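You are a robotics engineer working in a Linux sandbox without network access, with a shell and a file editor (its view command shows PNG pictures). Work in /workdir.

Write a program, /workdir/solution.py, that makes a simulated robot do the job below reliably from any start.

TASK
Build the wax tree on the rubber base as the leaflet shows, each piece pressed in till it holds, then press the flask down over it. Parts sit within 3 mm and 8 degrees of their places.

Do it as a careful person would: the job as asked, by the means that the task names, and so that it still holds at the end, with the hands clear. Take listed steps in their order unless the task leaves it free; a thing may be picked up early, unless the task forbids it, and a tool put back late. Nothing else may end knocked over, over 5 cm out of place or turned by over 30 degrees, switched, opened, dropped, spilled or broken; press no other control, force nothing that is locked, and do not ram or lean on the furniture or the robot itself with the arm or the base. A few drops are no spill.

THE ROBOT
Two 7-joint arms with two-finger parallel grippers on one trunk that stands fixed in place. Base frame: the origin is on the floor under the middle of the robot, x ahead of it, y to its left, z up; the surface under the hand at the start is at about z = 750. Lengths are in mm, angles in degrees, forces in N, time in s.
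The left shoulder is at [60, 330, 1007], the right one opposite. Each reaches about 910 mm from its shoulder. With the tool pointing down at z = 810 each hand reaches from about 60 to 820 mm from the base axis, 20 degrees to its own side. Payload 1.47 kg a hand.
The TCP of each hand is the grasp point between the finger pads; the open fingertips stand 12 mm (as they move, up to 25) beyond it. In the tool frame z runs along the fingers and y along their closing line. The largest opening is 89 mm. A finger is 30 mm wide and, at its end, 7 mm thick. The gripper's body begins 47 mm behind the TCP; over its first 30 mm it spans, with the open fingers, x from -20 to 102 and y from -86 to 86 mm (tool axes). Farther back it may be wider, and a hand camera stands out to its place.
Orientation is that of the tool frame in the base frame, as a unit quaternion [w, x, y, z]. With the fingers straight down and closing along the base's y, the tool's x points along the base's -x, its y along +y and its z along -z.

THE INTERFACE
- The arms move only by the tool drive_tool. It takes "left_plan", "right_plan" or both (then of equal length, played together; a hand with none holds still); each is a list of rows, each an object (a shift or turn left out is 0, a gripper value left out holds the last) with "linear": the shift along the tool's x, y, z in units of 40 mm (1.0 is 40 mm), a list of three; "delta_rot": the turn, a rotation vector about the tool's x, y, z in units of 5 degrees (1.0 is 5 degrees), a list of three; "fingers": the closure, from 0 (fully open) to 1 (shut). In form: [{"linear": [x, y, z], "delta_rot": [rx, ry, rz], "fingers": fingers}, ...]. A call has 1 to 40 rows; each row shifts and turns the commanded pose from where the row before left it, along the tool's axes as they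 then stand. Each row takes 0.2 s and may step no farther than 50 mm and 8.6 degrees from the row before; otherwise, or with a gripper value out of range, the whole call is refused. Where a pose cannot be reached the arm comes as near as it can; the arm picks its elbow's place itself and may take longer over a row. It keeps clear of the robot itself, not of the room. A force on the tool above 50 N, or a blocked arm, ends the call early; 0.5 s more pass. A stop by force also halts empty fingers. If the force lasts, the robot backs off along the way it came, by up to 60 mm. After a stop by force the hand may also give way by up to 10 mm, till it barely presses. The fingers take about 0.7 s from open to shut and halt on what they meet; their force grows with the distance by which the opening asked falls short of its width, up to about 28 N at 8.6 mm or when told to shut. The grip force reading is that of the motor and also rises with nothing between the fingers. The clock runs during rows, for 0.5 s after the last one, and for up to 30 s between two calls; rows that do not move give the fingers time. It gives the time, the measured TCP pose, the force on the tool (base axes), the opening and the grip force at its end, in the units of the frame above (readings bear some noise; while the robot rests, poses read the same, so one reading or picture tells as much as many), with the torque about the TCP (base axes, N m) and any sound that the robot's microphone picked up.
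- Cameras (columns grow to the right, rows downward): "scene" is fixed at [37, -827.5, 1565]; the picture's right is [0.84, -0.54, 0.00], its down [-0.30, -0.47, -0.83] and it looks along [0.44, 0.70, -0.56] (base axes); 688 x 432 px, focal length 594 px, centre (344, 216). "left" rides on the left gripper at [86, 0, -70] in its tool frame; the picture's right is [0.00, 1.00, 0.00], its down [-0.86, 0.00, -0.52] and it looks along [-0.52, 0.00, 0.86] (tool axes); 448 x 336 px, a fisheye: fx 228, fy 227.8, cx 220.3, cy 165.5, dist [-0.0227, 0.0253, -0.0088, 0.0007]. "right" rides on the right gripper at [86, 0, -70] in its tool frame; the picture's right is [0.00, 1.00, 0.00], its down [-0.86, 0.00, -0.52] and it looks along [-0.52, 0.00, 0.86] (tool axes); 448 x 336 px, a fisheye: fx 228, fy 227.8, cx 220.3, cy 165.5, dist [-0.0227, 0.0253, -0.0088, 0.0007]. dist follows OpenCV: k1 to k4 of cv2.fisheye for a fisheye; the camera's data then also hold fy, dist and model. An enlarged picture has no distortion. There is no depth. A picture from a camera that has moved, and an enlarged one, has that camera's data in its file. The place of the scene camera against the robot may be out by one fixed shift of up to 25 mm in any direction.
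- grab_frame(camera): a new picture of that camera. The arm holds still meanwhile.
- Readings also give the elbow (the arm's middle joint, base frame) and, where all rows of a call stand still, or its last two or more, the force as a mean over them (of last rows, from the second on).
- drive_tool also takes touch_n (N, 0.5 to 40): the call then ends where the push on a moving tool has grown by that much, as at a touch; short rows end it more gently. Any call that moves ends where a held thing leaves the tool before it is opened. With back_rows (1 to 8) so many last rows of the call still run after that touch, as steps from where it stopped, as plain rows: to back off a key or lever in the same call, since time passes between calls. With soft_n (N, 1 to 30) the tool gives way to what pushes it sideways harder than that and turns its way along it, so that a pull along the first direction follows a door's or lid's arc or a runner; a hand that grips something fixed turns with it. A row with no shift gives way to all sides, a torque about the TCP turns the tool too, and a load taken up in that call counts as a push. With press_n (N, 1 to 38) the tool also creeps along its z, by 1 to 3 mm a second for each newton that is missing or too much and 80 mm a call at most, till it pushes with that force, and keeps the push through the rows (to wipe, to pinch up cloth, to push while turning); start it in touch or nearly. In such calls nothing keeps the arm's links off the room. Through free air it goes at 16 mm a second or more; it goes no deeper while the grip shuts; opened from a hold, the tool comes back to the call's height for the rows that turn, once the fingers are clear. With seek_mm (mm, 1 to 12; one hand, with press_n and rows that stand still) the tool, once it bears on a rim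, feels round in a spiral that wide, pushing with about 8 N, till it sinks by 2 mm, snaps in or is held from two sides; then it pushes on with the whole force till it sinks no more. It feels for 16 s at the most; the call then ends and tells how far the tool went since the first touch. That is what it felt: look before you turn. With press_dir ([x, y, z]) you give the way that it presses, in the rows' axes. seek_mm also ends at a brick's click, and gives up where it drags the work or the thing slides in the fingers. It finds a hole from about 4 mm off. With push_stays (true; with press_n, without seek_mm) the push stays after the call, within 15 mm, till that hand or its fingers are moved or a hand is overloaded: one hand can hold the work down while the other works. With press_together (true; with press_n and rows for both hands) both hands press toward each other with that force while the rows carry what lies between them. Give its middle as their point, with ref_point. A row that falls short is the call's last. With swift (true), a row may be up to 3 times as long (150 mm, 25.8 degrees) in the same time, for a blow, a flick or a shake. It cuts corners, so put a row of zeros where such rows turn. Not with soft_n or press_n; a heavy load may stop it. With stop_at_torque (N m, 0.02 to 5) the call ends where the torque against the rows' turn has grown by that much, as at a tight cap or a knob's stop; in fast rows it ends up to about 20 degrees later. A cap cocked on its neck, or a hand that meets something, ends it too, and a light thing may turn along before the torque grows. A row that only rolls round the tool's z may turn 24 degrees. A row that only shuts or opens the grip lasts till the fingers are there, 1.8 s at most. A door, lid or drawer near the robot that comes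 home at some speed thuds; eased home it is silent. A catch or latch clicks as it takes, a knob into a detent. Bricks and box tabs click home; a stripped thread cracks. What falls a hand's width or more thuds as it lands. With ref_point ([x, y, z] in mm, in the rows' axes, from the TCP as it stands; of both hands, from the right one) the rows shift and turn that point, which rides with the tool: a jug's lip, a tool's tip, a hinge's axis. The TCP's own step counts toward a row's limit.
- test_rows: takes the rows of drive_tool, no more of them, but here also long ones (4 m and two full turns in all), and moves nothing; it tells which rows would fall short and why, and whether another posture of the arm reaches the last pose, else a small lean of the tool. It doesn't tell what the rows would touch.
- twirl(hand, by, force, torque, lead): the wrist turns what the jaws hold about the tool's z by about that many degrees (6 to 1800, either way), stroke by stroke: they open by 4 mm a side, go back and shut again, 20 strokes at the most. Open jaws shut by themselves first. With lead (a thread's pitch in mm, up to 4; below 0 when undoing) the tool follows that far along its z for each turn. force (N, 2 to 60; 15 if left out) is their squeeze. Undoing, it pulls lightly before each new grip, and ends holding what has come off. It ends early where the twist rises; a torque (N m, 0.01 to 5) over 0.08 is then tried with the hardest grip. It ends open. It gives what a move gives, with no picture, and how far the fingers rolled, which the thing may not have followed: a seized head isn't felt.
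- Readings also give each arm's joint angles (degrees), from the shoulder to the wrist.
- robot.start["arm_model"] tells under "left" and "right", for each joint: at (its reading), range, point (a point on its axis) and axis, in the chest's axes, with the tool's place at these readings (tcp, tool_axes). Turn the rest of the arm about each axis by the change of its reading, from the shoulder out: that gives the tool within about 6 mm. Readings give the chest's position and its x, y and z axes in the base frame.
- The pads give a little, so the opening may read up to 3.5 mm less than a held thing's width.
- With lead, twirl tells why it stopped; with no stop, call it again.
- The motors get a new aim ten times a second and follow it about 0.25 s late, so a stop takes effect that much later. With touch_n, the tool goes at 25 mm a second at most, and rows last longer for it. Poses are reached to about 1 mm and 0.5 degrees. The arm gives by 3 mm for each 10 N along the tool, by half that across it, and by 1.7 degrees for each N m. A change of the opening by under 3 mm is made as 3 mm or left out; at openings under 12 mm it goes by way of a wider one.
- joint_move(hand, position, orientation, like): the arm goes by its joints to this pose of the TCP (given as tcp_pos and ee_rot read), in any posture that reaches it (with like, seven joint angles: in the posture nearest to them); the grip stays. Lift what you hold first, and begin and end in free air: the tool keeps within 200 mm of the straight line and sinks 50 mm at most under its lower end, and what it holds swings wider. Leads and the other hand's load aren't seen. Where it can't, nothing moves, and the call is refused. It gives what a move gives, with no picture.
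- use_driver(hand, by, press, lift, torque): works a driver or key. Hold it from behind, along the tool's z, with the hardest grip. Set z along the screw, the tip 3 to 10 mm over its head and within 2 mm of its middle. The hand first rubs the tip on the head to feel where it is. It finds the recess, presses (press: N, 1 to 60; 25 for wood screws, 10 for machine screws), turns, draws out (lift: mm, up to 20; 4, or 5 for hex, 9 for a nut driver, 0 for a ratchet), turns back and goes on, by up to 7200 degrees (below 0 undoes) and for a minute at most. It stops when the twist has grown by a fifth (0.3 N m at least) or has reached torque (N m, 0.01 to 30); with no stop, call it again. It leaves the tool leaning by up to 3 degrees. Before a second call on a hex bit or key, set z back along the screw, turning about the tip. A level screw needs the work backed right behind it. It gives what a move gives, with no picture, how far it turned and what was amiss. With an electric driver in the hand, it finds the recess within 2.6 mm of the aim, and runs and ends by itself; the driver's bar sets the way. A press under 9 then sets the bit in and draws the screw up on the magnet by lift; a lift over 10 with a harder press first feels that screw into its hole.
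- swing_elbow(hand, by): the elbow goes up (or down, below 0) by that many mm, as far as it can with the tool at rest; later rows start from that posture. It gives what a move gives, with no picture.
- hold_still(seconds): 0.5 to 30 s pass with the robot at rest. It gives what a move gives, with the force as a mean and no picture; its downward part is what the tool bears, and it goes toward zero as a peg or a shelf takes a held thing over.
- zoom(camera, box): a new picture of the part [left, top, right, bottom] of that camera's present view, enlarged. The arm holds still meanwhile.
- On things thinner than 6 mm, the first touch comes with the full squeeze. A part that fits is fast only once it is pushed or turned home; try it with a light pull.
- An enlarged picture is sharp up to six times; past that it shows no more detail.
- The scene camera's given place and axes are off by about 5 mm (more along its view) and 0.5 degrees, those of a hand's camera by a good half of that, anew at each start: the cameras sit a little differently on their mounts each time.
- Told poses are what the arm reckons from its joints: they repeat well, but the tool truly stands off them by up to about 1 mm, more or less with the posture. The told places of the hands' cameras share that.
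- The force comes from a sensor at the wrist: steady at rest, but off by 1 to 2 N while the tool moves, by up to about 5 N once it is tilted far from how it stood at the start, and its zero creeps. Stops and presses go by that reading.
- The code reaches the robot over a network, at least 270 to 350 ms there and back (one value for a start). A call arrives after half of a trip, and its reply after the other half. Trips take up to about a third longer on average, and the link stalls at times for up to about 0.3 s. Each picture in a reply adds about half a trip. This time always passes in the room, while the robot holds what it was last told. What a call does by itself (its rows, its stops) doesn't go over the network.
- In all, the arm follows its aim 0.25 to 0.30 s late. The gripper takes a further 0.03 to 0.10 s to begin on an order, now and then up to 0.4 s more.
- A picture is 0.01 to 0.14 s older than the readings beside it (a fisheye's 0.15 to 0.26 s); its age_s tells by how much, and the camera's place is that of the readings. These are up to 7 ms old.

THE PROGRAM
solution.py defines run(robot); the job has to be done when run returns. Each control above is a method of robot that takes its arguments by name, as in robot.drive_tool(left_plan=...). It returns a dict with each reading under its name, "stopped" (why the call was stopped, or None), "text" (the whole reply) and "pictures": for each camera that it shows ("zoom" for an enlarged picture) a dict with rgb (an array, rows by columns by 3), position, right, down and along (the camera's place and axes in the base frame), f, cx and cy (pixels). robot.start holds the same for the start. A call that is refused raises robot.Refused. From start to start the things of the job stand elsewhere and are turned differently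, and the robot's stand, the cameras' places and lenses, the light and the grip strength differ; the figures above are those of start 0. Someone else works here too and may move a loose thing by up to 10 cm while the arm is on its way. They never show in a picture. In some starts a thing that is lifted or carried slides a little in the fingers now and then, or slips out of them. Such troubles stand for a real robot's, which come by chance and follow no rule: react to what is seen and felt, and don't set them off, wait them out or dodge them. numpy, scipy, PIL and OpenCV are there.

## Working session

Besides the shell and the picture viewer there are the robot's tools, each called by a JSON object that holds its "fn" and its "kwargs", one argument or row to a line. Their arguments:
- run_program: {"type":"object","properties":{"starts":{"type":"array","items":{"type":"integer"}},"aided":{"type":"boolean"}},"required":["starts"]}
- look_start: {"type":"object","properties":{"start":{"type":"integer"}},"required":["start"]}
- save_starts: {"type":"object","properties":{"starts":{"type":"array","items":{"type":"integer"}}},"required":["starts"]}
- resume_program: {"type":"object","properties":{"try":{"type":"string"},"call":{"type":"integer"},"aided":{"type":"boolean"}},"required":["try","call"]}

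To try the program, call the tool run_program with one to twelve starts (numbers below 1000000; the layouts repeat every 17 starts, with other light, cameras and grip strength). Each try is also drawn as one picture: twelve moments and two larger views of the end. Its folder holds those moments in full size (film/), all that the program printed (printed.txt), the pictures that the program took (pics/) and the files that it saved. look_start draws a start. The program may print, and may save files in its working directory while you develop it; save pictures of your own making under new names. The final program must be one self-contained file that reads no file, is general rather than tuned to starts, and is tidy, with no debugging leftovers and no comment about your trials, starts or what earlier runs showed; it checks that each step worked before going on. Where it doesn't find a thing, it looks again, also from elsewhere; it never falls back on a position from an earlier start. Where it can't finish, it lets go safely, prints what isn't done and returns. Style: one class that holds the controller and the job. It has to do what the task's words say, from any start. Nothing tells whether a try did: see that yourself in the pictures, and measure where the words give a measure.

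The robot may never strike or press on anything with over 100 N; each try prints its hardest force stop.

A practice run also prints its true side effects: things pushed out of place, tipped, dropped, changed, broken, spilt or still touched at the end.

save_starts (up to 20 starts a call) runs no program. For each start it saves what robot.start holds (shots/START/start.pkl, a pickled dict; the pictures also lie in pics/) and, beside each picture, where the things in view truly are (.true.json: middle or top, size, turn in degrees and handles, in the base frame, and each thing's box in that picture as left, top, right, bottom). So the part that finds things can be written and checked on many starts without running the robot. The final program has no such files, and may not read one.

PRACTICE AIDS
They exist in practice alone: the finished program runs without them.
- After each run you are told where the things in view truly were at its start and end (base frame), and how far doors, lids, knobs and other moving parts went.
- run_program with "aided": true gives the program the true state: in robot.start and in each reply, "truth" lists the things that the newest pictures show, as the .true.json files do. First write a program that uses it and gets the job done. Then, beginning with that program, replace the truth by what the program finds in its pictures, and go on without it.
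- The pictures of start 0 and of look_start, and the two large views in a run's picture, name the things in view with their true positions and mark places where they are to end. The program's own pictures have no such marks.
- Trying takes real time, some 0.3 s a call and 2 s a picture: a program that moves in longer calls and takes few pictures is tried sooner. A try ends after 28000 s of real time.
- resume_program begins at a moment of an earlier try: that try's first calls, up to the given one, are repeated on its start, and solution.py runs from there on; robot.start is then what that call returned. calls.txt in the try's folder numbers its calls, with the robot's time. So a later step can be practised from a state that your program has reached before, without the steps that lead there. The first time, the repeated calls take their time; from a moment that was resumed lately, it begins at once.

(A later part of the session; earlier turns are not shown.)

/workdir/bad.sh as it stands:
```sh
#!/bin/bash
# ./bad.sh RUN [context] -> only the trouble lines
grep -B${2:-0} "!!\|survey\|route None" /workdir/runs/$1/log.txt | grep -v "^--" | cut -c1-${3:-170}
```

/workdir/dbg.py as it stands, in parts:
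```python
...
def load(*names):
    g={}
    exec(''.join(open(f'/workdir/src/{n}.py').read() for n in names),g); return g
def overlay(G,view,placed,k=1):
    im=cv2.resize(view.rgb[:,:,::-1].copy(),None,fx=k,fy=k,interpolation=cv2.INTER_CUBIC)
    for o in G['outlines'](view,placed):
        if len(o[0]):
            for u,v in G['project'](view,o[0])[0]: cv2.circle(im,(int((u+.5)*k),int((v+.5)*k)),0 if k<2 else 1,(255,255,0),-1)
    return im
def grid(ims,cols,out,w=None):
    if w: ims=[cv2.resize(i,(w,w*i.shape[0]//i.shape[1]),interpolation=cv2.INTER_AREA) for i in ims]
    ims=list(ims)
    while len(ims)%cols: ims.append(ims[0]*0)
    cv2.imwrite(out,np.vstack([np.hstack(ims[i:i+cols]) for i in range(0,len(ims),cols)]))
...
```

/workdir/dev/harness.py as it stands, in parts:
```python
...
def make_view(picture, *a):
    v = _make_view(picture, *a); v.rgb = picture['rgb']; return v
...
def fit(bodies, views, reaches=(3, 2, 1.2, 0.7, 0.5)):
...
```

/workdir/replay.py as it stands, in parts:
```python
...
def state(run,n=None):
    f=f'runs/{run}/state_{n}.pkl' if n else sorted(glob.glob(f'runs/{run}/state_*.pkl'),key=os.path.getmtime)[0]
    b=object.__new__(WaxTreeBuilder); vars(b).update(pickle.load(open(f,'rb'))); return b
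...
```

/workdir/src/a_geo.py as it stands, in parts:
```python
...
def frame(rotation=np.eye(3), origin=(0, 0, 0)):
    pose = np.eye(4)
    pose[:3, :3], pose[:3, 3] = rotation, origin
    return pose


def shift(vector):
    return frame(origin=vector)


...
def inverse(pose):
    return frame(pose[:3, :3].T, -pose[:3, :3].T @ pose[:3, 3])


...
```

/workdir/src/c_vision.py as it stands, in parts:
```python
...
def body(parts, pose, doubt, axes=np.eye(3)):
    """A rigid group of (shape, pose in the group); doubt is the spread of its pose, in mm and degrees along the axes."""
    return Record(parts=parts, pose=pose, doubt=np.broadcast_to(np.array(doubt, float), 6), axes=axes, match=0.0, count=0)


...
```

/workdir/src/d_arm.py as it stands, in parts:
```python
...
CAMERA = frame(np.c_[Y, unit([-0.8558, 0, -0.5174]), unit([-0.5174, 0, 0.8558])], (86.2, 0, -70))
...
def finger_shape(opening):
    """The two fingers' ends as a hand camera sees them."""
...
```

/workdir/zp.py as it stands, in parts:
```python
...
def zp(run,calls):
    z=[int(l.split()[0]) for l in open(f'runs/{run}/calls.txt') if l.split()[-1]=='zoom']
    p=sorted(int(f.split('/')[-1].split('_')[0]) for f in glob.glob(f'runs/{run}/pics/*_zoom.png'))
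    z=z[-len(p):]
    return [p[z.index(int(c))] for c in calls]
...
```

```bash
cd /workdir; cat replay.py dbg.py zp.py; head -50 runs/055_start63/calls.txt | cut -c1-170; grep -n "def finger_shape" -A22 src/*.py
```

```text
from dbg import *
import glob, json, os
G=loadall(); globals().update(G)
np.set_printoptions(precision=2,suppress=True,linewidth=160)
def state(run,n=None):
    f=f'runs/{run}/state_{n}.pkl' if n else sorted(glob.glob(f'runs/{run}/state_*.pkl'),key=os.path.getmtime)[0]
    b=object.__new__(WaxTreeBuilder); vars(b).update(pickle.load(open(f,'rb'))); return b
def view_of(run,num,hand,opening=88.8):
    f=f'runs/{run}/pics/{num:03d}_zoom'; p=json.load(open(f+'.json')); p['rgb']=cv2.imread(f+'.png')[:,:,::-1].copy()
    told=frame(Rotation.from_matrix(np.c_[p['right'],p['down'],p['along']]).as_matrix(),p['position'])
    v=make_view(p,told@hand.mount,hand.balance); v.tool=told@inverse(CAMERA); screen_off(v,hand_screens(v.tool,opening,6)); return v
import pickle, numpy as np, cv2
np.set_printoptions(precision=2,suppress=True,linewidth=170)
def load(*names):
    g={}
    exec(''.join(open(f'/workdir/src/{n}.py').read() for n in names),g); return g
def overlay(G,view,placed,k=1):
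    im=cv2.resize(view.rgb[:,:,::-1].copy(),None,fx=k,fy=k,interpolation=cv2.INTER_CUBIC)
    for o in G['outlines'](view,placed):
        if len(o[0]):
            for u,v in G['project'](view,o[0])[0]: cv2.circle(im,(int((u+.5)*k),int((v+.5)*k)),0 if k<2 else 1,(255,255,0),-1)
    return im
def grid(ims,cols,out,w=None):
    if w: ims=[cv2.resize(i,(w,w*i.shape[0]//i.shape[1]),interpolation=cv2.INTER_AREA) for i in ims]
    ims=list(ims)
    while len(ims)%cols: ims.append(ims[0]*0)
    cv2.imwrite(out,np.vstack([np.hstack(ims[i:i+cols]) for i in range(0,len(ims),cols)]))
def survey(n):
    return pickle.load(open(f'/workdir/runs/{9 if n<9 else 10:03d}_start{n}/log.pkl','rb'))
def toview(G,l,bal=(1,1,1)):
    v=G['make_view'](l['pic'],l['pose'],bal); v.tool=l['tool']; return v
import glob,json
def loadall():
    g={}
    exec(''.join(open(f).read() for f in sorted(glob.glob('/workdir/src/*.py'))),g); return g
def truths(n):
    T=[]
    for l in survey(n):
        for t in l['truth']:
            if not any(t['name']==u['name'] and t['centre']==u['centre'] for u in T): T.append(t)
    return T
import sys,glob,re
def zp(run,calls):
    z=[int(l.split()[0]) for l in open(f'runs/{run}/calls.txt') if l.split()[-1]=='zoom']
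    p=sorted(int(f.split('/')[-1].split('_')[0]) for f in glob.glob(f'runs/{run}/pics/*_zoom.png'))
    z=z[-len(p):]
    return [p[z.index(int(c))] for c in calls]
if __name__=='__main__':
    print(' '.join('runs/%s/pics/%03d_zoom.png'%(sys.argv[1],n) for n in zp(sys.argv[1],sys.argv[2:])))
1 3.4 s joint_move
2 5.2 s drive_tool
3 10.0 s joint_move
4 11.6 s drive_tool
5 12.1 s zoom
6 14.1 s drive_tool
7 14.5 s zoom
8 16.3 s drive_tool
9 16.7 s zoom
10 18.6 s drive_tool
11 20.4 s joint_move
12 22.0 s drive_tool
13 23.2 s drive_tool
14 23.6 s zoom
15 26.7 s joint_move
16 28.3 s drive_tool
17 30.1 s drive_tool
18 32.9 s joint_move
19 34.5 s drive_tool
20 35.0 s zoom
21 37.0 s drive_tool
22 37.4 s zoom
23 39.3 s drive_tool
24 39.7 s zoom
25 41.5 s drive_tool
26 43.6 s joint_move
27 45.1 s drive_tool
28 46.3 s drive_tool
29 46.7 s zoom
30 49.7 s joint_move
31 51.2 s drive_tool
32 52.5 s drive_tool
33 52.9 s zoom
34 54.8 s drive_tool
35 57.0 s joint_move
36 58.6 s drive_tool
37 59.9 s drive_tool
38 60.3 s zoom
39 92.0 s drive_tool
40 94.5 s joint_move
41 96.1 s drive_tool
42 98.8 s joint_move
43 100.3 s drive_tool
44 101.4 s drive_tool
45 101.8 s zoom
46 103.6 s drive_tool
47 106.7 s joint_move
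48 108.2 s drive_tool
49 109.4 s drive_tool
50 109.9 s zoom
src/d_arm.py:21:def finger_shape(opening):
src/d_arm.py-22-    """The two fingers' ends as a hand camera sees them."""
src/d_arm.py-23-    tip, pieces = fingertip(opening), []
src/d_arm.py-24-    for half, corner, short, inner, outer in ((15, 4, 0.7, 0.25, 1), (17.2, 4, 1.2, 1, 6.4), (9.4, 9.4, 7.2, 6.4, 13.4)):
src/d_arm.py-25-        rim = [(half - corner + corner * np.cos(a), tip - short - corner + corner * np.sin(a))
src/d_arm.py-26-               for a in np.linspace(0, np.pi / 2, 5)] + [(half, tip - 36)]
src/d_arm.py-27-        slab = np.array([(side * x, opening / 2 + y, z) for side in (1, -1) for x, z in rim for y in (inner, outer)])
src/d_arm.py-28-        pieces += [slab, slab * [1, -1, 1]]
src/d_arm.py-29-    return solid('black', pieces, skin=np.zeros((0, 3)))
src/d_arm.py-30-
src/d_arm.py-31-
src/d_arm.py-32-def gripper_boxes(opening):
src/d_arm.py-33-    """Boxes (low, high) round the +y half of the hand, the finger first; the bulky ones have room to spare."""
src/d_arm.py-34-    tip, gap = fingertip(opening), opening / 2
src/d_arm.py-35-    return np.array([
src/d_arm.py-36-        [(-FINGER_HALF_WIDTH, gap, tip - 48), (FINGER_HALF_WIDTH, gap + FINGER_THICKNESS, tip)],
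src/d_arm.py-37-        [(-6, gap, tip - 48), (6, gap + 13.4, tip - 6.5)],
src/d_arm.py-38-        [(-9.5, gap, tip - 48), (9.5, gap + 13.4, tip - 10)],
src/d_arm.py-39-        [(-20, gap, -55), (20, gap + 24, tip - 34)],
src/d_arm.py-40-        [(-14, 0, -85), (14, gap + 52, -18)],
src/d_arm.py-41-        [(-28, 0, -100), (30, 56, -42)],
src/d_arm.py-42-        [(-66, 0, -135), (0, 26, -66)],
src/d_arm.py-43-        [(-46, 0, -160), (46, 54, -80)],
```

```bash
cd /workdir; cat > t_cal.py <<'E'
from replay import *
from zp import zp
import sys,re
def cal_views(run):
    z=[int(l.split()[0]) for l in open(f'runs/{run}/calls.txt') if l.split()[-1]=='zoom']
    b=state(run)
    out=[]
    for hand,idx in ((b.hands[1],1),(b.hands[0],5)):
        num=zp(run,[z[idx]])[0]
        op=None
        for l in open(f'runs/{run}/log2.txt'):
            if l.startswith('%d '%(z[idx]-1)): op=float(re.findall(r' o([\d.]+)',l)[0]); break
        f=f'runs/{run}/pics/{num:03d}_zoom'; p=json.load(open(f+'.json')); p['rgb']=cv2.imread(f+'.png')[:,:,::-1].copy()
        told=frame(Rotation.from_matrix(np.c_[p['right'],p['down'],p['along']]).as_matrix(),p['position'])
        out.append((hand,p,told,op))
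    return out
def mk(hand,p,told,mount=np.eye(4)):
    v=make_view(p,told@mount,hand.balance); v.tool=told@inverse(CAMERA); v.rgb=p['rgb']; return v
if __name__=='__main__':
  ims=[]
  for run in sys.argv[1:]:
    for hand,p,told,op in cal_views(run):
        res=[]
        for dz in (0,-12,-6,6,12):
            v=mk(hand,p,told,shift(dz*Z)); v.doubt=3.0 if dz==0 else 6.0
            f=body([(finger_shape(op),np.eye(4))],v.tool,0)
            fit([f],[v],(4,3,2,1.2,0.7,0.5))
            res.append('%s m%.2f'%((inverse(told)@v.pose)[:3,3].round(1),f.match))
            if dz==0: ims.append(overlay(G,v,[(f.parts[0][0],f.pose)],2))
        print(run,hand.name[0],op,*res)
  grid(ims,2,'v/m.jpg',800)
E
PYTHONPATH=.:$PYTHONPATH python3 t_cal.py 055_start63 055_start66
```

```text
055_start63 r 19.7 [-3.2 -1.   0.5] m0.63 [-1.6 -2.2 -9.9] m0.23 [-3.2 -1.   0.5] m0.63 [-3.2 -1.   0.5] m0.63 [-3.2 -1.   0.5] m0.63
055_start63 l 20.4 [-1.3  0.6 -2.3] m0.43 [-1.4  0.6 -2.4] m0.43 [-1.3  0.6 -2.4] m0.43 [-1.3 -3.3  4.2] m0.60 [-1.3 -3.3  4.2] m0.59
055_start66 r 20.3 [-0.2  0.3 -7. ] m0.71 [-0.2  0.3 -7.1] m0.70 [-0.2  0.3 -7.1] m0.71 [-0.2  0.3 -7. ] m0.70 [0.6 1.  1.7] m0.32
055_start66 l 19.6 [2.1 1.6 5.8] m0.68 [2.1 1.6 5.8] m0.68 [2.1 1.6 5.8] m0.68 [2.1 1.6 5.9] m0.69 [2.1 1.6 5.9] m0.69
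```

View /workdir/v/m.jpg

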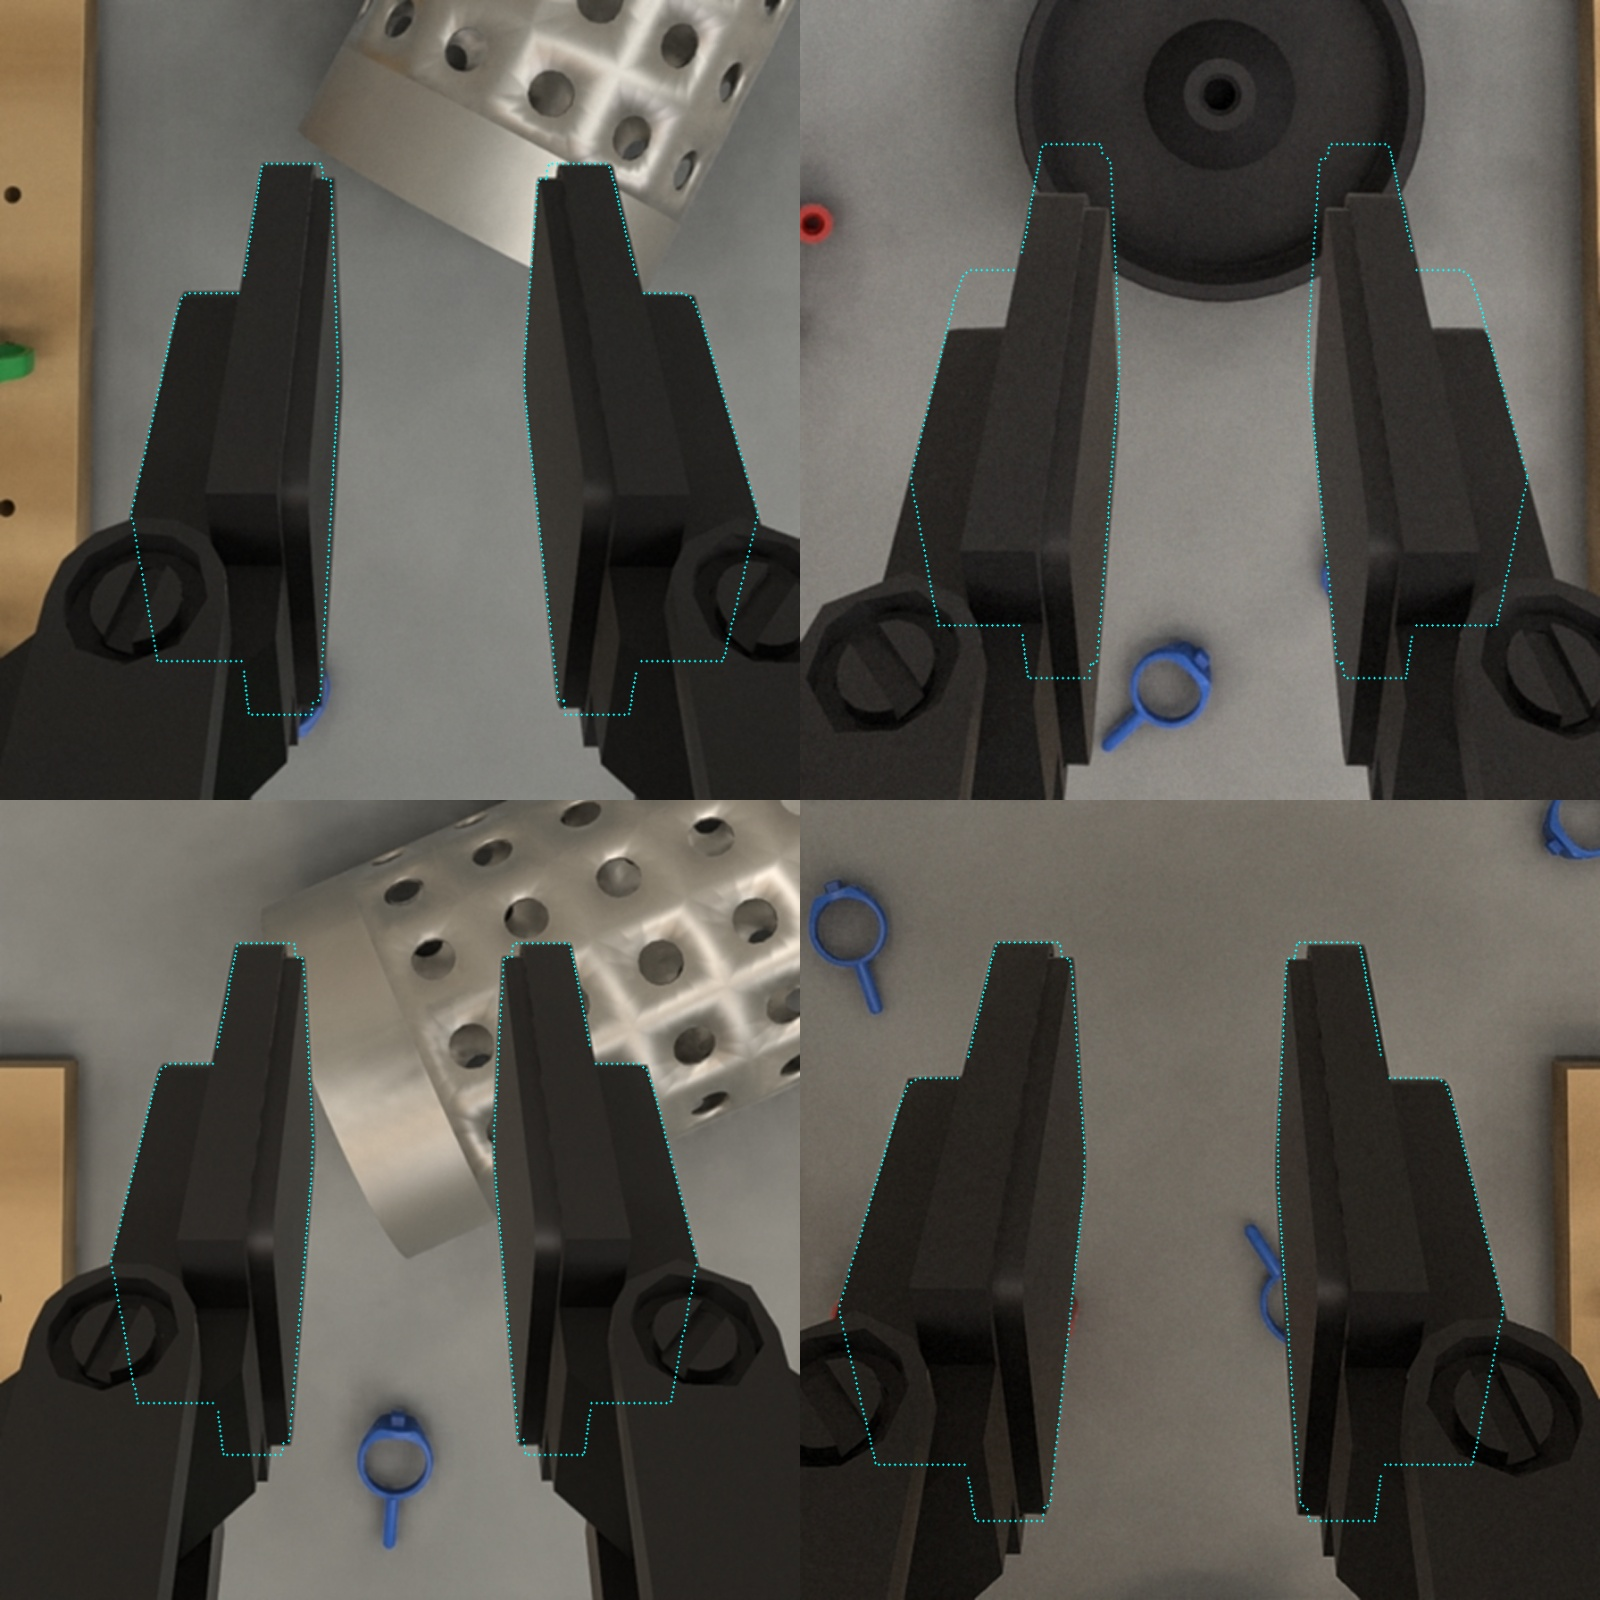

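```bash
cd /workdir; cat > /tmp/c.py <<'E'
from t_cal import *
import itertools,time
runs=sorted(r[5:] for r in glob.glob('runs/0[45]*_start*') if os.path.exists(r+'/log2.txt') and glob.glob(r+'/state_*.pkl') and os.path.exists(r+'/pics'))
seen=set()
for run in runs[::-1]:
    n=run.split('start')[1]
    if n in seen: continue
    try: cv=cal_views(run)
    except Exception as e: print(run,'x',repr(e)[:40]); continue
    seen.add(n); line=run
    for hand,p,told,op in cv:
        res=[]; t=time.time()
        for d in [(0,0,0)]+list(itertools.product((0,),(-3,3),(-5,5))):
            v=mk(hand,p,told,shift(d)); v.doubt=3.0 if not any(d) else 4.0
            f=body([(finger_shape(op),np.eye(4))],v.tool,0)
            fit([f],[v],(4,3,2,1.2,0.7,0.5))
            res.append((f.match,(inverse(told)@v.pose)[:3,3].round(1)))
        best=max(res,key=lambda r:r[0])
        line+='  %s %.2f %s'%(hand.name[0],res[0][0],res[0][1])+(' ==> %.2f %s'%best if np.abs(best[1]-res[0][1]).max()>0.5 else '')
    print(line,flush=True)
E
PYTHONPATH=.:$PYTHONPATH python3 /tmp/c.py 2>&1 | cut -c1-150
```

```text
055_start74  r 0.67 [-0.5 -1.7  1.9]  l 0.49 [-1.1  0.4  0.3]
055_start73  r 0.67 [ 0.3 -1.2  6.9]  l 0.72 [-0.7 -2.5  3.8]
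055_start72  r 0.71 [1.7 0.5 4.6]  l 0.63 [ 0.6 -2.8  1. ]
055_start71  r 0.61 [-2.   1.3 -6.6]  l 0.70 [ 0.7 -2.   1.1]
055_start70  r 0.72 [3.3 0.7 1.6]  l 0.72 [-1.1  1.2  1.6]
055_start69  r 0.65 [-2.3  1.7 -1.8]  l 0.58 [-1.6  3.4 -3.2]
055_start68  r 0.71 [ 2.8  1.  -2.1]  l 0.72 [-1.9 -2.7 -1.1]
055_start67  r 0.72 [-2.9  0.6 -0.8]  l 0.58 [ 0.8 -3.1  2.4]
055_start66  r 0.71 [-0.2  0.3 -7. ]  l 0.68 [2.1 1.6 5.8]
055_start65  r 0.58 [-1.7  1.2  0.7]  l 0.69 [-0.3  0.9 -0.3]
055_start64  r 0.68 [ 0.9 -0.1  1.4]  l 0.71 [ 1.8 -1.6  0.8]
055_start63  r 0.63 [-3.2 -1.   0.5]  l 0.43 [-1.3  0.6 -2.3] ==> 0.61 [-1.3 -3.3  4.2]
054_start8  r 0.24 [-2.4  2.3  0.8] ==> 0.49 [-3.4  2.8  4.3]  l 0.73 [-1.9 -3.8  2.2]
054_start7  r 0.67 [-1.8  1.9  4.6]  l 0.69 [1.  0.8 1.4]
054_start5  r 0.70 [ 2.5 -2.1  1.4]  l 0.70 [ 0.7 -0.4 -0.6]
054_start4  r 0.72 [-0.1  2.4  5.2]  l 0.63 [2.2 0.2 2.4]
054_start3  r 0.69 [0.  0.3 4.6]  l 0.65 [ 3.2  0.6 -0.1]
054_start2  r 0.72 [-1.4 -0.6  1.3]  l 0.70 [1.1 1.4 3.8]
052_start1  r 0.62 [-2.1  1.1 -0.1]  l 0.60 [ 1.7 -2.4 -3.8]
052_start0  r 0.73 [-0.2 -3.2  2.5]  l 0.66 [ 1.6 -0.5  1.7]
051_start62  r 0.72 [-1.7 -2.1 -3.2]  l 0.72 [-2.5 -0.   1.1]
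051_start61  r 0.70 [ 1.3 -0.9  1.2]  l 0.67 [-2.5  1.   5.7]
051_start60  r 0.63 [ 1.1 -1.3 -6.6]  l 0.55 [-0.7 -1.9  0. ]
051_start59  r 0.48 [-0.2  2.   1.8]  l 0.71 [ 0.4 -2.2  0.7]
051_start58  r 0.72 [ 0.6 -1.  -1.3]  l 0.70 [-2.  -0.2  6.7]
051_start57  r 0.69 [ 0.4  1.2 -1.8]  l 0.51 [0.4 0.3 0.9]
051_start56  r 0.68 [-0.2 -0.9  6.2]  l 0.72 [-0.6  1.8  0.2]
051_start55  r 0.73 [-2.2 -1.2  6.6]  l 0.62 [ 1.2  0.2 -1.3]
051_start54  r 0.69 [ 3.9  0.2 -3.6]  l 0.72 [-3.  -0.   1.4]
051_start53  r 0.73 [-2.1 -1.4  6.2]  l 0.73 [-1.9  0.7  0.7]
051_start52  r 0.70 [ 2.  -0.9 -0.1]  l 0.56 [ 2.   1.3 -0.7]
051_start51  r 0.71 [ 2.7 -0.5  4.2]  l 0.70 [0.1 1.7 3.8]
049_start9  r 0.64 [-0.9  2.1  4.2]  l 0.44 [2.4 1.5 2.4]
049_start14  r 0.56 [-1.  -0.2  4.5]  l 0.68 [-0.8  1.5  2. ]
049_start10  r 0.69 [-4.  -3.1  1.5]  l 0.68 [ 2.3 -2.  -2.1]
047_start44 x ValueError('7 is not in list')
046_start50  r 0.73 [-3.1  0.1  1. ]  l 0.53 [-1.1  2.6 -2.6]
046_start49  r 0.72 [-0.1  1.3  0.7]  l 0.70 [ 2.5 -1.2 -2.6]
046_start48  r 0.57 [-0.6 -3.9 -5.5]  l 0.70 [ 0.4 -2.3 -1.8]
046_start47  r 0.69 [2.1 2.2 0.4]  l 0.62 [1.7 0.4 2. ]
046_start46  r 0.72 [3.2 0.7 0.2]  l 0.62 [ 2.3 -0.2  2. ]
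046_start45  r 0.72 [ 1.8 -0.3  5.3]  l 0.73 [-1.1 -0.4  5.4]
046_start44  r 0.57 [-0.4  0.5 -0.1]  l 0.68 [-2.2  1.2  8.4]
046_start43  r 0.62 [-2.2  0.1  1. ]  l 0.51 [-0.8  0.9  1.4]
046_start42  r 0.46 [-0.1 -0.4  1.8]  l 0.69 [-1.5  1.1  1.2]
046_start40  r 0.71 [ 3.8 -0.4 -0.8]  l 0.48 [0.2 0.9 3.5] ==> 0.51 [0.2 0.5 4.1]
044_start39  r 0.62 [-2.3 -3.6 -6.6]  l 0.68 [ 2.3 -2.  -4. ]
044_start38  r 0.66 [-1.9  0.5  1.7]  l 0.64 [0.7 0.4 3.6]
044_start37  r 0.70 [-1.3 -0.3  5.2]  l 0.70 [ 2.2  0.1 -4. ]
044_start36  r 0.71 [-0.2 -1.  -5.2]  l 0.72 [ 1.5 -1.4  2.8]
044_start33  r 0.72 [ 1.   0.5 -6.7]  l 0.56 [-0.1  1.8  1.1]
044_start32  r 0.70 [-0.5  0.3 -0.9]  l 0.72 [1.8 0.8 6. ]
042_start35  r 0.73 [-0.  -3.9  4.5]  l 0.58 [-0.3  1.8 -1.3]
042_start34  r 0.67 [-3.1  0.5  1.2]  l 0.70 [-3.5  2.3 -4. ]
042_start31  r 0.60 [-0.8  2.   0.4]  l 0.70 [ 0.3 -1.  -4.3]
042_start30  r 0.68 [ 0.9 -1.6 -0.2]  l 0.70 [ 0.2 -4.   3.7]
041_start41  r 0.72 [-2.6  0.4  2.3]  l 0.71 [ 1.  -2.4  5.9]
041_start13  r 0.64 [-3.7 -1.6  3.8]  l 0.56 [-3.  -0.9  0. ] ==> 0.60 [-3.2  0.2 -2. ]
```

```bash
cd /workdir; ./bad.sh 055_start70 0 170 | head -120
```

```text
[38 58] survey None missing 0 wall 638 front 781 (212s)
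[138 281]   sits !! False l [750.7 255.3 848.5] o12.8 F[-0.3 -0.2  0.2] tip[-0.1  0.  46. ] (0s)
[138 281]  insert !! False l [750.7 255.3 848.5] o12.8 F[-0.3 -0.2  0.2] (28s)
[168 331]   sits !! False l [750.2 255.5 848.4] o12.8 F[ 0.4 -0.3 -0.5] tip[-0.4 -0.3 46.1] (0s)
[168 331]  insert !! False l [750.2 255.5 848.4] o12.8 F[ 0.4 -0.3 -0.5] (34s)
[678 1351]   GRIP !! lost m0.15 [0. 0. 0. 0. 0. 0.]
[678 1351]  insert !! False l [711.2 245.6 894.7] o8.8 F[-0.3  0.3 -0.5] (13s)
[678 1351]  lift !! False l [711.2 245.6 894.7] o8.8 F[-0.3  0.3 -0.5] (0s)
[678 1351] move !! False l [711.2 245.6 894.7] o8.8 F[-0.3  0.3 -0.5] (30s)
[908 1847]   !! REFUSED joint_move it found no way there; nothing moved
[928 1886]   sits !! False l [732.4 290.5 924.8] o5.9 F[ 0.4  0.3 -1.7] tip[ 0.1 -0.2 21.1] (0s)
[928 1886]  insert !! False l [732.4 290.5 924.8] o5.9 F[ 0.4  0.3 -1.7] (40s)
[954 1950]   press None l [767.6 259.9 908.7] o78.1 F[1.8 4.9 7. ] !! no snap (2s)
[955 1953]  press_flask None l [762.9 251.  951.3] o73.9 F[0.2 0.5 0. ] !! no snap (8s)
[956 1953] move !! False l [763.1 251.3 951.4] o73.9 F[0.2 0.5 0. ] (101s)
[982 2008]   press None l [765.6 257.7 900.5] o75.2 F[-0.4  2.5  4.2] !! no snap (2s)
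[983 2011]  press_flask None l [764.2 253.1 957.1] o73.9 F[0.5 0.3 0.1] !! no snap (8s)
[984 2011] move !! False l [764.1 253.3 956.8] o73.9 F[0.5 0.3 0.1] (20s)
[987 2018]  !! REFUSED joint_move it found no way there; nothing moved
[1016 2061] survey None missing 0 wall 638 front 781 (46s)
[1056 2167]   press None l [764.6 250.4 903.4] o77.7 F[1.6 3.4 4.2] !! no snap (3s)
[1057 2169]  press_flask None l [761.3 245.  955.3] o73.7 F[0.5 0.4 0.1] !! no snap (9s)
[1058 2169] move !! False l [761.4 245.1 955.1] o73.7 F[0.5 0.4 0.1] (50s)
[1075 2206]   !! stopped drive_tool stopped in row 30 (left hand): the held thing left the tool; the commanded pose is now the measured one
[1075 2206]  lift !! False l [ 741.3  287.  1056.2] o0.0 F[0.6 0.8 0.2] (4s)
[1075 2206] move !! False l [ 741.3  287.  1056.2] o0.0 F[0.6 0.8 0.2] (13s)
[1107 2257] survey None missing 0 wall 638 front 781 (35s)
[1209 2476] survey None missing 1 wall 638 front 784 (132s)
[1308 2688] survey None missing 1 wall 638 front 779 (130s)
[1407 2900] survey None missing 1 wall 638 front 779 (134s)
[1506 3126] survey None missing 1 wall 638 front 781 (148s)
[1605 3348] survey None missing 1 wall 638 front 781 (140s)
[1704 3571] survey None missing 1 wall 638 front 778 (139s)
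[1803 3785] survey None missing 1 wall 638 front 778 (137s)
[1902 4012] survey None missing 1 wall 638 front 781 (147s)
[2001 4234] survey None missing 1 wall 638 front 781 (143s)
[2100 4454] survey None missing 1 wall 638 front 781 (137s)
[2199 4672] survey None missing 1 wall 638 front 781 (143s)
```

```bash
cd /workdir; awk -F'[][ ]' '$2>=660 && $2<=990' runs/055_start70/log.txt | grep -v "fit sight_thing" | cut -c1-175 | head -190
```

```text
[667 1332]    touch row 9 
[667 1332]   lower True l [610.2  -7.  775.2] o27.5 F[0.  0.3 0.1] (1s)
[668 1333]  pick True l [610.3  -6.9 775.4] o20.0 F[ 0.6  0.5 -0.1] (12s)
[670 1336]   fit examine | m0.83 n255 s189 -0.9 0.1 0.9 -1.1 -0.1 0.1
[670 1336]  lift True l [609.8  -6.9 800.3] o20.0 F[ 0.4  0.4 -0.6] (6s)
[677 1351]   watch None parked eye [-401.2 -819.9  244. ] (1s)
[678 1351]   fit sight_up | m0.91 n449 s388 0.3 -1.4 -0.1 -0.0 -0.0 0.0 | m0.15 n39 s-10 1.1 -0.0 1.0 -0.2 -2.1 -0.2
[678 1351]   GRIP !! lost m0.15 [0. 0. 0. 0. 0. 0.]
[678 1351]  insert !! False l [711.2 245.6 894.7] o8.8 F[-0.3  0.3 -0.5] (13s)
[678 1351]  lift !! False l [711.2 245.6 894.7] o8.8 F[-0.3  0.3 -0.5] (0s)
[678 1351] move !! False l [711.2 245.6 894.7] o8.8 F[-0.3  0.3 -0.5] (30s)
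[685 1379]    touch row 32
[685 1379]   lower True l [642.7 -62.1 775.2] o8.4 F[ 0.1  0.6 -0.2] tip[-219.  -236.5    1.3] (3s)
[687 1382]  set_down True l [642.5 -62.  805. ] o24.0 F[ 0.1  0.5 -0.6] (14s)
[687 1382] recover None l [642.5 -62.  805. ] o24.0 F[ 0.1  0.5 -0.6] (16s)
[687 1382] === part 12 signet
[688 1385]  heard: thud  [('heard', 'thud')]
[692 1391] locate  signet [539.7 268.2 753.9] tilt 83 s0.88 m0.98 (6s)
[692 1391] route  signet seat 12 grasps left z[ 0.7  0.7 -0.1] take[  7  21   0 124   0  34 -28] put[  -7   50   40  103 -122   93  137] (14s)
[703 1417]    touch row 9 
[703 1417]   lower True l [542.9 264.4 775.1] o27.5 F[0.  0.7 0.2] (1s)
[704 1418]  pick True l [543.1 264.5 775.3] o20.0 F[ 0.5  0.8 -0.1] (10s)
[706 1420]   fit examine | m0.89 n255 s214 -0.8 -0.1 0.8 0.7 -0.2 -0.6
[706 1420]  lift True l [542.8 264.5 800.5] o20.0 F[ 0.2  0.6 -0.7] (6s)
[710 1429]   fit tree_stays | m0.73 n454 s271 -0.3 -0.9 0.0 -0.0 0.0 -0.6
[712 1435]   watch None parked eye [-401.3 -818.1  243.8] (1s)
[713 1435]   fit sight_up | m0.92 n568 s498 -0.0 0.7 -0.1 -0.0 0.0 0.6 | m0.97 n117 s111 -0.5 -0.3 0.5 0.2 -0.1 -1.0
[715 1438]   fit sight_up | m0.94 n814 s745 0.2 0.1 0.0 -0.0 0.0 0.0 | m0.85 n179 s138 -0.8 -0.2 0.8 1.2 -0.4 0.8
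[717 1442]   fit sight_up | m0.94 n772 s698 -0.1 -0.2 0.2 -0.0 0.0 0.0 | m0.83 n202 s150 -1.1 -0.1 1.0 1.4 -0.7 0.5
[719 1448]   lower False l [711.9 244.6 869.7] o20.0 F[-0.5  0.6 -0.2] tip[-21.9  16.1  93. ] (2s)
[720 1448]   fit sight_up | m0.92 n758 s666 -0.2 0.3 0.1 -0.0 0.0 -0.1 | m0.83 n173 s128 -0.5 -0.1 0.5 1.4 0.0 -2.4
[720 1448]   sits True l [711.8 244.5 869.8] o20.0 F[-0.5  0.6 -0.2] tip[-21.7  14.4  93.9] (0s)
[720 1448]  insert True l [711.8 244.5 869.8] o20.0 F[-0.5  0.6 -0.2] (24s)
[723 1453] move True l [689.8 224.7 871.6] o24.0 F[-0.4  0.5 -0.2] (44s)
[723 1453] === part 12 signet
[723 1453]  still_seated True  (0s)
[723 1453] locate  signet [727.8 258.8 859.8] tilt 0 s0.00 m0.99 (0s)
[723 1453] route  signet home 12 grasps left z[-0. -0. -1.] take[  5  44   0  64   0  70 -40] put[  5  45   0  64   0  70 -56] (1s)
[734 1475]  pick True l [725.1 262.4 891.4] o9.2 F[ 0.   0.7 -0.2] (11s)
[735 1476]  twist True l [725.5 263.2 891.2] o9.2 F[ 0.4  0.3 -0.3] (1s)
[736 1479]   heard: snap 15.0 [('heard', 'snap')]
[736 1479]  press None l [727.2 263.3 889.1] o9.2 F[-3.7  1.3 15.2] tip[-18.6  13.5  89.9] (2s)
[739 1483] move True l [723.3 263.6 905.5] o13.6 F[ 0.1  0.8 -0.5] (17s)
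[739 1483] === part 13 signet
[744 1491] locate  signet [661.2 -34.  758.3] tilt 68 s0.95 m1.00 (7s)
[744 1491] route  signet drag left [ 19.9 -34.7   0. ] (1s)
[750 1510]   lower False l [638.7 -24.1 789. ] o12.3 F[-0.2  0.5 -0.4] (2s)
[752 1516]  drag True l [658.5 -58.6 819.7] o12.3 F[-0.1  0.6 -0.4] (7s)
[752 1516] move True l [658.5 -58.6 819.7] o12.3 F[-0.1  0.6 -0.4] (7s)
[752 1516] === part 13 signet
[757 1524] locate  signet [667.2 -42.9 753.6] tilt 84 s0.88 m0.99 (6s)
[757 1524] route  signet seat 13 grasps left z[ 0.5  0.8 -0.1] take[ 32  65   0  46  -3  67 -94] put[ 57  63 -42  81 -53  59 126] (7s)
[767 1549]    touch row 9 
[767 1549]   lower True l [666.3 -46.8 776. ] o27.5 F[0.1 0.5 0.2] (1s)
[768 1550]  pick True l [666.2 -46.8 776.2] o20.0 F[-0.1  0.7  0.1] (9s)
[770 1552]   fit examine | m0.95 n254 s236 -0.7 -0.0 0.7 2.1 -0.6 -0.8
[770 1552]  lift True l [665.9 -46.5 800.6] o20.0 F[ 0.4  0.5 -0.7] (2s)
[774 1562]   fit tree_stays | m0.89 n353 s294 -0.2 -2.2 0.0 -0.0 0.0 -0.2
[776 1569]   watch None parked eye [-415.6 -790.1  243.8] (1s)
[777 1569]   fit sight_up | m0.85 n547 s427 0.0 0.3 -0.2 -0.0 0.0 0.1 | m0.99 n136 s133 -0.4 0.0 0.3 2.5 -0.4 -0.3
[779 1572]   fit sight_up | m0.90 n867 s732 0.1 0.3 -0.2 -0.0 0.0 0.0 | m0.97 n193 s184 -0.8 0.0 0.8 2.1 -0.6 -0.6
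[781 1574]   fit sight_up | m0.89 n823 s685 0.2 0.0 -0.3 -0.0 0.0 0.1 | m0.93 n218 s196 -0.9 0.0 0.8 2.1 -1.1 -0.7
[783 1580]   lower False l [728.3 213.  866. ] o20.0 F[-0.2  0.6 -0.1] tip[-21.6 -15.8  92.8] (2s)
[784 1580]   fit sight_up | m0.88 n861 s700 -0.3 0.1 -0.3 -0.0 0.0 0.2 | m0.88 n190 s156 -0.6 -0.0 0.5 2.4 -0.4 0.9
[784 1580]   sits True l [728.2 212.9 866.1] o20.0 F[-0.2  0.6 -0.1] tip[-21.9 -15.5  93.2] (0s)
[784 1580]  insert True l [728.2 212.9 866.1] o20.0 F[-0.2  0.6 -0.1] (26s)
[787 1584] move True l [710.  189.9 869.1] o24.0 F[0.1 0.4 0.1] (40s)
[787 1584] === part 13 signet
[787 1584]  still_seated True  (0s)
[787 1584] locate  signet [742.6 230.6 859.6] tilt 0 s0.00 m0.99 (0s)
[787 1584] route  signet home 13 grasps left z[ 0.1 -0.2 -1. ] take[  5  39   0  76  12  53 -48] put[  4  42   0  71  14  58 -64] (2s)
[798 1606]  pick True l [744.  229.1 892.4] o9.2 F[ 0.4  0.7 -0.5] (11s)
[799 1608]  twist True l [743.5 228.6 892.3] o9.2 F[ 0.6  0.7 -0.5] (1s)
[800 1611]   heard: snap 15.0 [('heard', 'snap')]
[800 1611]  press None l [745.7 225.2 889.9] o9.2 F[-2.1 -1.3 15.1] tip[-19.6 -20.   89.1] (2s)
[803 1615] move True l [739.2 233.9 904.4] o13.6 F[ 0.5  0.7 -0.5] (17s)
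[803 1615] === part 14 dome
[808 1623] locate  dome [552.6 -27.5 754.8] tilt 80 s0.92 m0.99 (5s)
[808 1623] route  dome seat 14 grasps left z[ 0.9  0.5 -0.2] take[ 36  40   0  91   0  47 -41] put[ -15   41   41  109 -129   74  134] (28s)
[818 1652]    touch row 9 
[818 1652]   lower True l [553.  -34.5 775.1] o27.3 F[0.4 0.5 0.2] (1s)
[819 1654]  pick True l [553.  -34.5 775.3] o20.0 F[0.3 0.5 0.1] (10s)
[821 1656]   fit examine | m0.97 n235 s226 -0.2 -0.0 0.7 -0.5 -0.5 0.0
[821 1656]  lift True l [552.8 -34.2 800.4] o20.0 F[ 0.5  0.5 -0.4] (2s)
[825 1665]   fit tree_stays | m0.83 n509 s380 0.5 -1.9 -0.0 -0.0 0.0 -0.1
[827 1671]   watch None parked eye [-428.4 -814.4  212.1] (2s)
[828 1671]   fit sight_up | m0.83 n576 s429 -0.4 0.3 -0.0 -0.0 0.0 -0.1 | m0.98 n123 s118 -0.4 -0.0 0.8 -0.4 -0.6 0.0
[830 1674]   fit sight_up | m0.86 n723 s570 -0.0 0.2 -0.1 -0.1 0.0 -0.0 | m0.97 n160 s152 -0.4 -0.0 0.7 -1.0 -0.6 0.0
[832 1676]   fit sight_up | m0.85 n719 s558 -0.0 -0.2 -0.0 -0.1 0.1 -0.0 | m0.97 n179 s170 -0.4 0.0 0.8 -0.4 -0.2 -0.2
[834 1679]   fit sight_up | m0.85 n697 s544 0.1 0.1 0.0 -0.1 0.1 0.1 | m0.93 n186 s166 -0.4 -0.0 0.8 -1.0 -0.1 0.1
[836 1681]   fit sight_up | m0.88 n692 s566 0.2 0.1 0.1 -0.1 0.1 -0.0 | m0.95 n190 s175 -0.5 0.0 0.9 -1.0 -0.3 -0.3
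[838 1687]   lower False l [737.1 244.1 901.2] o20.0 F[-0.1  0.6 -0.1] tip[ -0.2  -0.1 124.1] (2s)
[839 1687]   fit sight_up | m0.82 n661 s481 -0.2 -0.1 -0.1 -0.1 -0.0 0.0 | m0.91 n167 s144 -0.6 0.1 1.0 -0.8 -0.8 -0.5
[839 1687]   sits True l [737.2 244.2 901.2] o20.0 F[-0.1  0.6 -0.1] tip[  0.2  -0.2 124.1] (0s)
[839 1687]  insert True l [737.2 244.2 901.2] o20.0 F[-0.1  0.6 -0.1] (33s)
[842 1691] move True l [711.4 229.4 905.7] o24.9 F[ 0.   0.6 -0.3] (50s)
[842 1691] === part 14 dome
[842 1691]  still_seated True  (0s)
[842 1691] locate  dome [754.7 254.8 890.8] tilt 0 s0.00 m0.99 (0s)
[842 1691] route  dome home 14 grasps left z[ 0.1 -0.2 -1. ] take[  1  42   0  66  13  64 -63] put[  1  42   0  66  13  63 -63] (1s)
[852 1711]  pick True l [752.5 260.4 921.1] o12.3 F[ 0.6  0.8 -0.4] (12s)
[853 1712]  twist True l [752.6 260.4 921.2] o12.3 F[ 0.5  0.8 -0.3] (1s)
[854 1715]   heard: snap 15.0 [('heard', 'snap')]
[854 1715]  press None l [755.  260.2 919.4] o12.3 F[-0.2  1.  14.7] tip[  3.5  -1.7 121.6] (2s)
[857 1719] move True l [748.9 267.3 933.5] o16.1 F[ 0.7  0.8 -0.5] (19s)
[857 1719] === part 15 flask
[863 1733] locate  flask [819.6 -90.5 794.5] tilt 90 s0.56 m0.55 (22s)
[863 1733] route  flask table None grasps left z[ 0. -0. -1.] take[ -7  68  43  79 140  37  79] put[ 39  24   0  95   0  60 129] (6s)
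[875 1764]  pick True l [762.6 -37.6 836.9] o5.5 F[ 0.2  1.2 -1.2] (18s)
[877 1766]   fit examine | m0.76 n0 s0 -1.2 -0.1 -0.1 -0.0 0.8 0.8
[877 1766]  lift True l [762.6 -37.2 862. ] o5.5 F[ 0.7  1.2 -4.7] (4s)
[885 1784]   fit examine | m1.01 n0 s0 -1.6 0.2 1.1 0.7 1.2 1.1
[887 1791]    touch row 15
[887 1791]   lower True l [505.  -39.3 901.6] o5.5 F[ 0.6  0.3 -2.1] tip[-322.6 -163.2  149.1] (2s)
[889 1794]  set_down True l [504.6 -39.  932. ] o12.8 F[ 0.5  0.5 -0.3] (17s)
[889 1794] move True l [504.6 -39.  932. ] o12.8 F[ 0.5  0.5 -0.3] (40s)
[889 1794] === part 15 flask
[894 1801] locate  flask [546.  -40.4 825. ] tilt 0 s0.45 m0.64 (8s)
[894 1801] route  flask home 15 grasps left z[ 0.2  0.1 -1. ] take[ 30  31   0  87  15  54 112] put[ -21   39   38   82  -38   57 -125] (52s)
[905 1842]  pick True l [589.8 -38.3 902.1] o6.8 F[ 0.3  1.  -0.3] (12s)
[907 1844]   fit examine | m0.95 n0 s0 -1.3 0.2 1.8 -0.3 0.1 -1.5
[907 1844]   GRIP True m0.95 [-2.2  0.   1.9 -0.3  0.1 -1.5]
[907 1844]  lift True l [589.7 -38.2 926.3] o6.8 F[ 0.6  0.7 -4. ] (2s)
[908 1847]   !! REFUSED joint_move it found no way there; nothing moved
[911 1855]   fit tree_stays | m1.00 n85 s85 3.7 -0.9 0.0 0.0 0.0 0.2
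[913 1859]   fit sight_up | m0.89 n305 s252 -1.7 0.4 0.0 -0.0 -0.0 0.3 | m0.83 n0 s0 0.0 0.1 0.2 0.3 -0.4 -0.3
[915 1864]   fit sight_up | m0.97 n120 s114 0.2 -0.1 0.0 0.0 -0.0 0.1 | m0.84 n0 s0 -0.0 0.1 0.2 0.2 -0.3 -0.3
[917 1869]   fit sight_up | m1.00 n83 s83 -0.3 -0.0 0.0 0.0 -0.0 -0.0 | m0.93 n0 s0 0.1 0.1 2.5 0.2 -3.5 -0.2
[919 1873]   fit sight_up | m1.00 n131 s131 0.1 0.1 0.0 -0.0 0.0 0.1 | m0.85 n0 s0 0.7 0.6 1.5 0.6 -3.7 -0.2
[921 1876]   fit sight_up | m1.00 n139 s139 0.2 -0.1 0.0 -0.0 0.0 0.0 | m0.80 n0 s0 0.7 0.5 1.4 0.5 -3.7 -0.2
[923 1878]   fit sight_up | m1.00 n139 s139 -0.1 -0.1 0.0 -0.0 -0.0 0.1 | m0.79 n0 s0 0.8 0.5 1.4 0.5 -3.7 -0.3
[925 1881]   fit sight_up | m1.00 n137 s137 -0.1 0.1 0.0 -0.0 -0.0 0.0 | m0.81 n0 s0 0.7 0.6 1.4 0.6 -3.7 -0.2
[927 1886]    touch row 10
[927 1886]   lower True l [732.5 290.4 924.8] o5.9 F[ 0.4  0.3 -1.7] tip[-0.2 -0.3 21.1] (1s)
[928 1886]   fit sight_up | m0.99 n134 s132 -0.0 -0.2 0.0 -0.0 0.0 0.1 | m0.84 n0 s0 0.7 0.6 1.5 0.5 -3.7 -0.3
[928 1886]   sits !! False l [732.4 290.5 924.8] o5.9 F[ 0.4  0.3 -1.7] tip[ 0.1 -0.2 21.1] (0s)
[928 1886]  insert !! False l [732.4 290.5 924.8] o5.9 F[ 0.4  0.3 -1.7] (40s)
[930 1895]   fit examine | m0.95 n0 s0 0.1 0.0 1.8 0.2 -3.9 -0.2
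[930 1895]   GRIP True m0.95 [-8.4  0.   3.4 -0.  -3.6  0.1]
[930 1895]  lift True l [ 733.3  290.4 1068.6] o5.9 F[ 0.3  0.4 -3.2] (6s)
[934 1901]   fit sight_up | m0.92 n253 s223 0.3 0.7 0.0 0.0 -0.0 -0.4 | m0.84 n0 s0 0.2 0.1 0.4 0.1 0.2 -0.0
[936 1906]   fit sight_up | m0.91 n157 s136 -0.4 -0.1 0.0 0.0 -0.0 -0.5 | m0.87 n0 s0 0.1 0.1 0.4 0.1 0.2 -0.1
[938 1911]   fit sight_up | m0.99 n83 s82 0.1 0.0 0.0 0.0 -0.0 0.0 | m0.90 n0 s0 0.2 0.1 0.1 -0.0 0.2 0.0
[940 1915]   fit sight_up | m0.99 n131 s130 -0.1 0.0 0.0 -0.0 -0.0 0.0 | m0.87 n0 s0 0.3 0.2 0.3 0.2 0.3 -0.0
[942 1918]   fit sight_up | m0.99 n138 s136 -0.1 -0.2 0.0 -0.0 -0.0 0.0 | m0.88 n0 s0 0.3 0.2 0.1 0.2 0.2 0.0
[944 1926]   lower False l [726.  285.2 913.8] o5.9 F[-0.3  0.3 -1.8] tip[1.4 0.5 7.8] (3s)
[945 1926]   fit sight_up | m0.99 n142 s139 0.5 0.4 0.0 -0.0 0.0 0.1 | m0.82 n0 s0 0.3 0.2 0.1 0.2 0.2 -0.0
[945 1926]   sits True l [725.8 285.1 913.5] o5.9 F[-0.3  0.3 -1.8] tip[0.6 0.2 7.7] (0s)
[945 1926]  insert True l [725.8 285.1 913.5] o5.9 F[-0.3  0.3 -1.8] (28s)
[953 1947]    touch row 19
[953 1947]   lower True l [765.  256.3 929.2] o73.7 F[0.3 1.  1.1] (1s)
[954 1950]   press None l [767.6 259.9 908.7] o78.1 F[1.8 4.9 7. ] !! no snap (2s)
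[955 1953]  press_flask None l [762.9 251.  951.3] o73.9 F[0.2 0.5 0. ] !! no snap (8s)
[956 1953] move !! False l [763.1 251.3 951.4] o73.9 F[0.2 0.5 0. ] (101s)
[956 1953] recover None l [763.1 251.3 951.4] o73.9 F[0.2 0.5 0. ] (0s)
[956 1953] === part 15 flask
[962 1963]  still_seated True  (5s)
[962 1963] locate  flask [755.8 255.1 830.5] tilt 1 s0.00 m1.29 (5s)
[962 1963] route  flask home 15 grasps left z[ 0.2  0.2 -1. ] take[   7   34    0   82  -13   54 -122] put[   7   34    0   81  -13   55 -122] (2s)
[972 1985]  pick True l [725.4 285.  909.4] o6.4 F[-0.9  0.2  0.2] (9s)
[973 1987]  twist True l [725.3 284.6 909.5] o6.4 F[-0.4  0.2  0.2] (1s)
[981 2005]    touch row 19
[981 2005]   lower True l [765.5 255.2 929.5] o74.4 F[0.2 0.5 1.3] (1s)
[982 2008]   press None l [765.6 257.7 900.5] o75.2 F[-0.4  2.5  4.2] !! no snap (2s)
[983 2011]  press_flask None l [764.2 253.1 957.1] o73.9 F[0.5 0.3 0.1] !! no snap (8s)
[984 2011] move !! False l [764.1 253.3 956.8] o73.9 F[0.5 0.3 0.1] (20s)
[984 2011] recover None l [764.1 253.3 956.8] o73.9 F[0.5 0.3 0.1] (0s)
[987 2018]  !! REFUSED joint_move it found no way there; nothing moved
```

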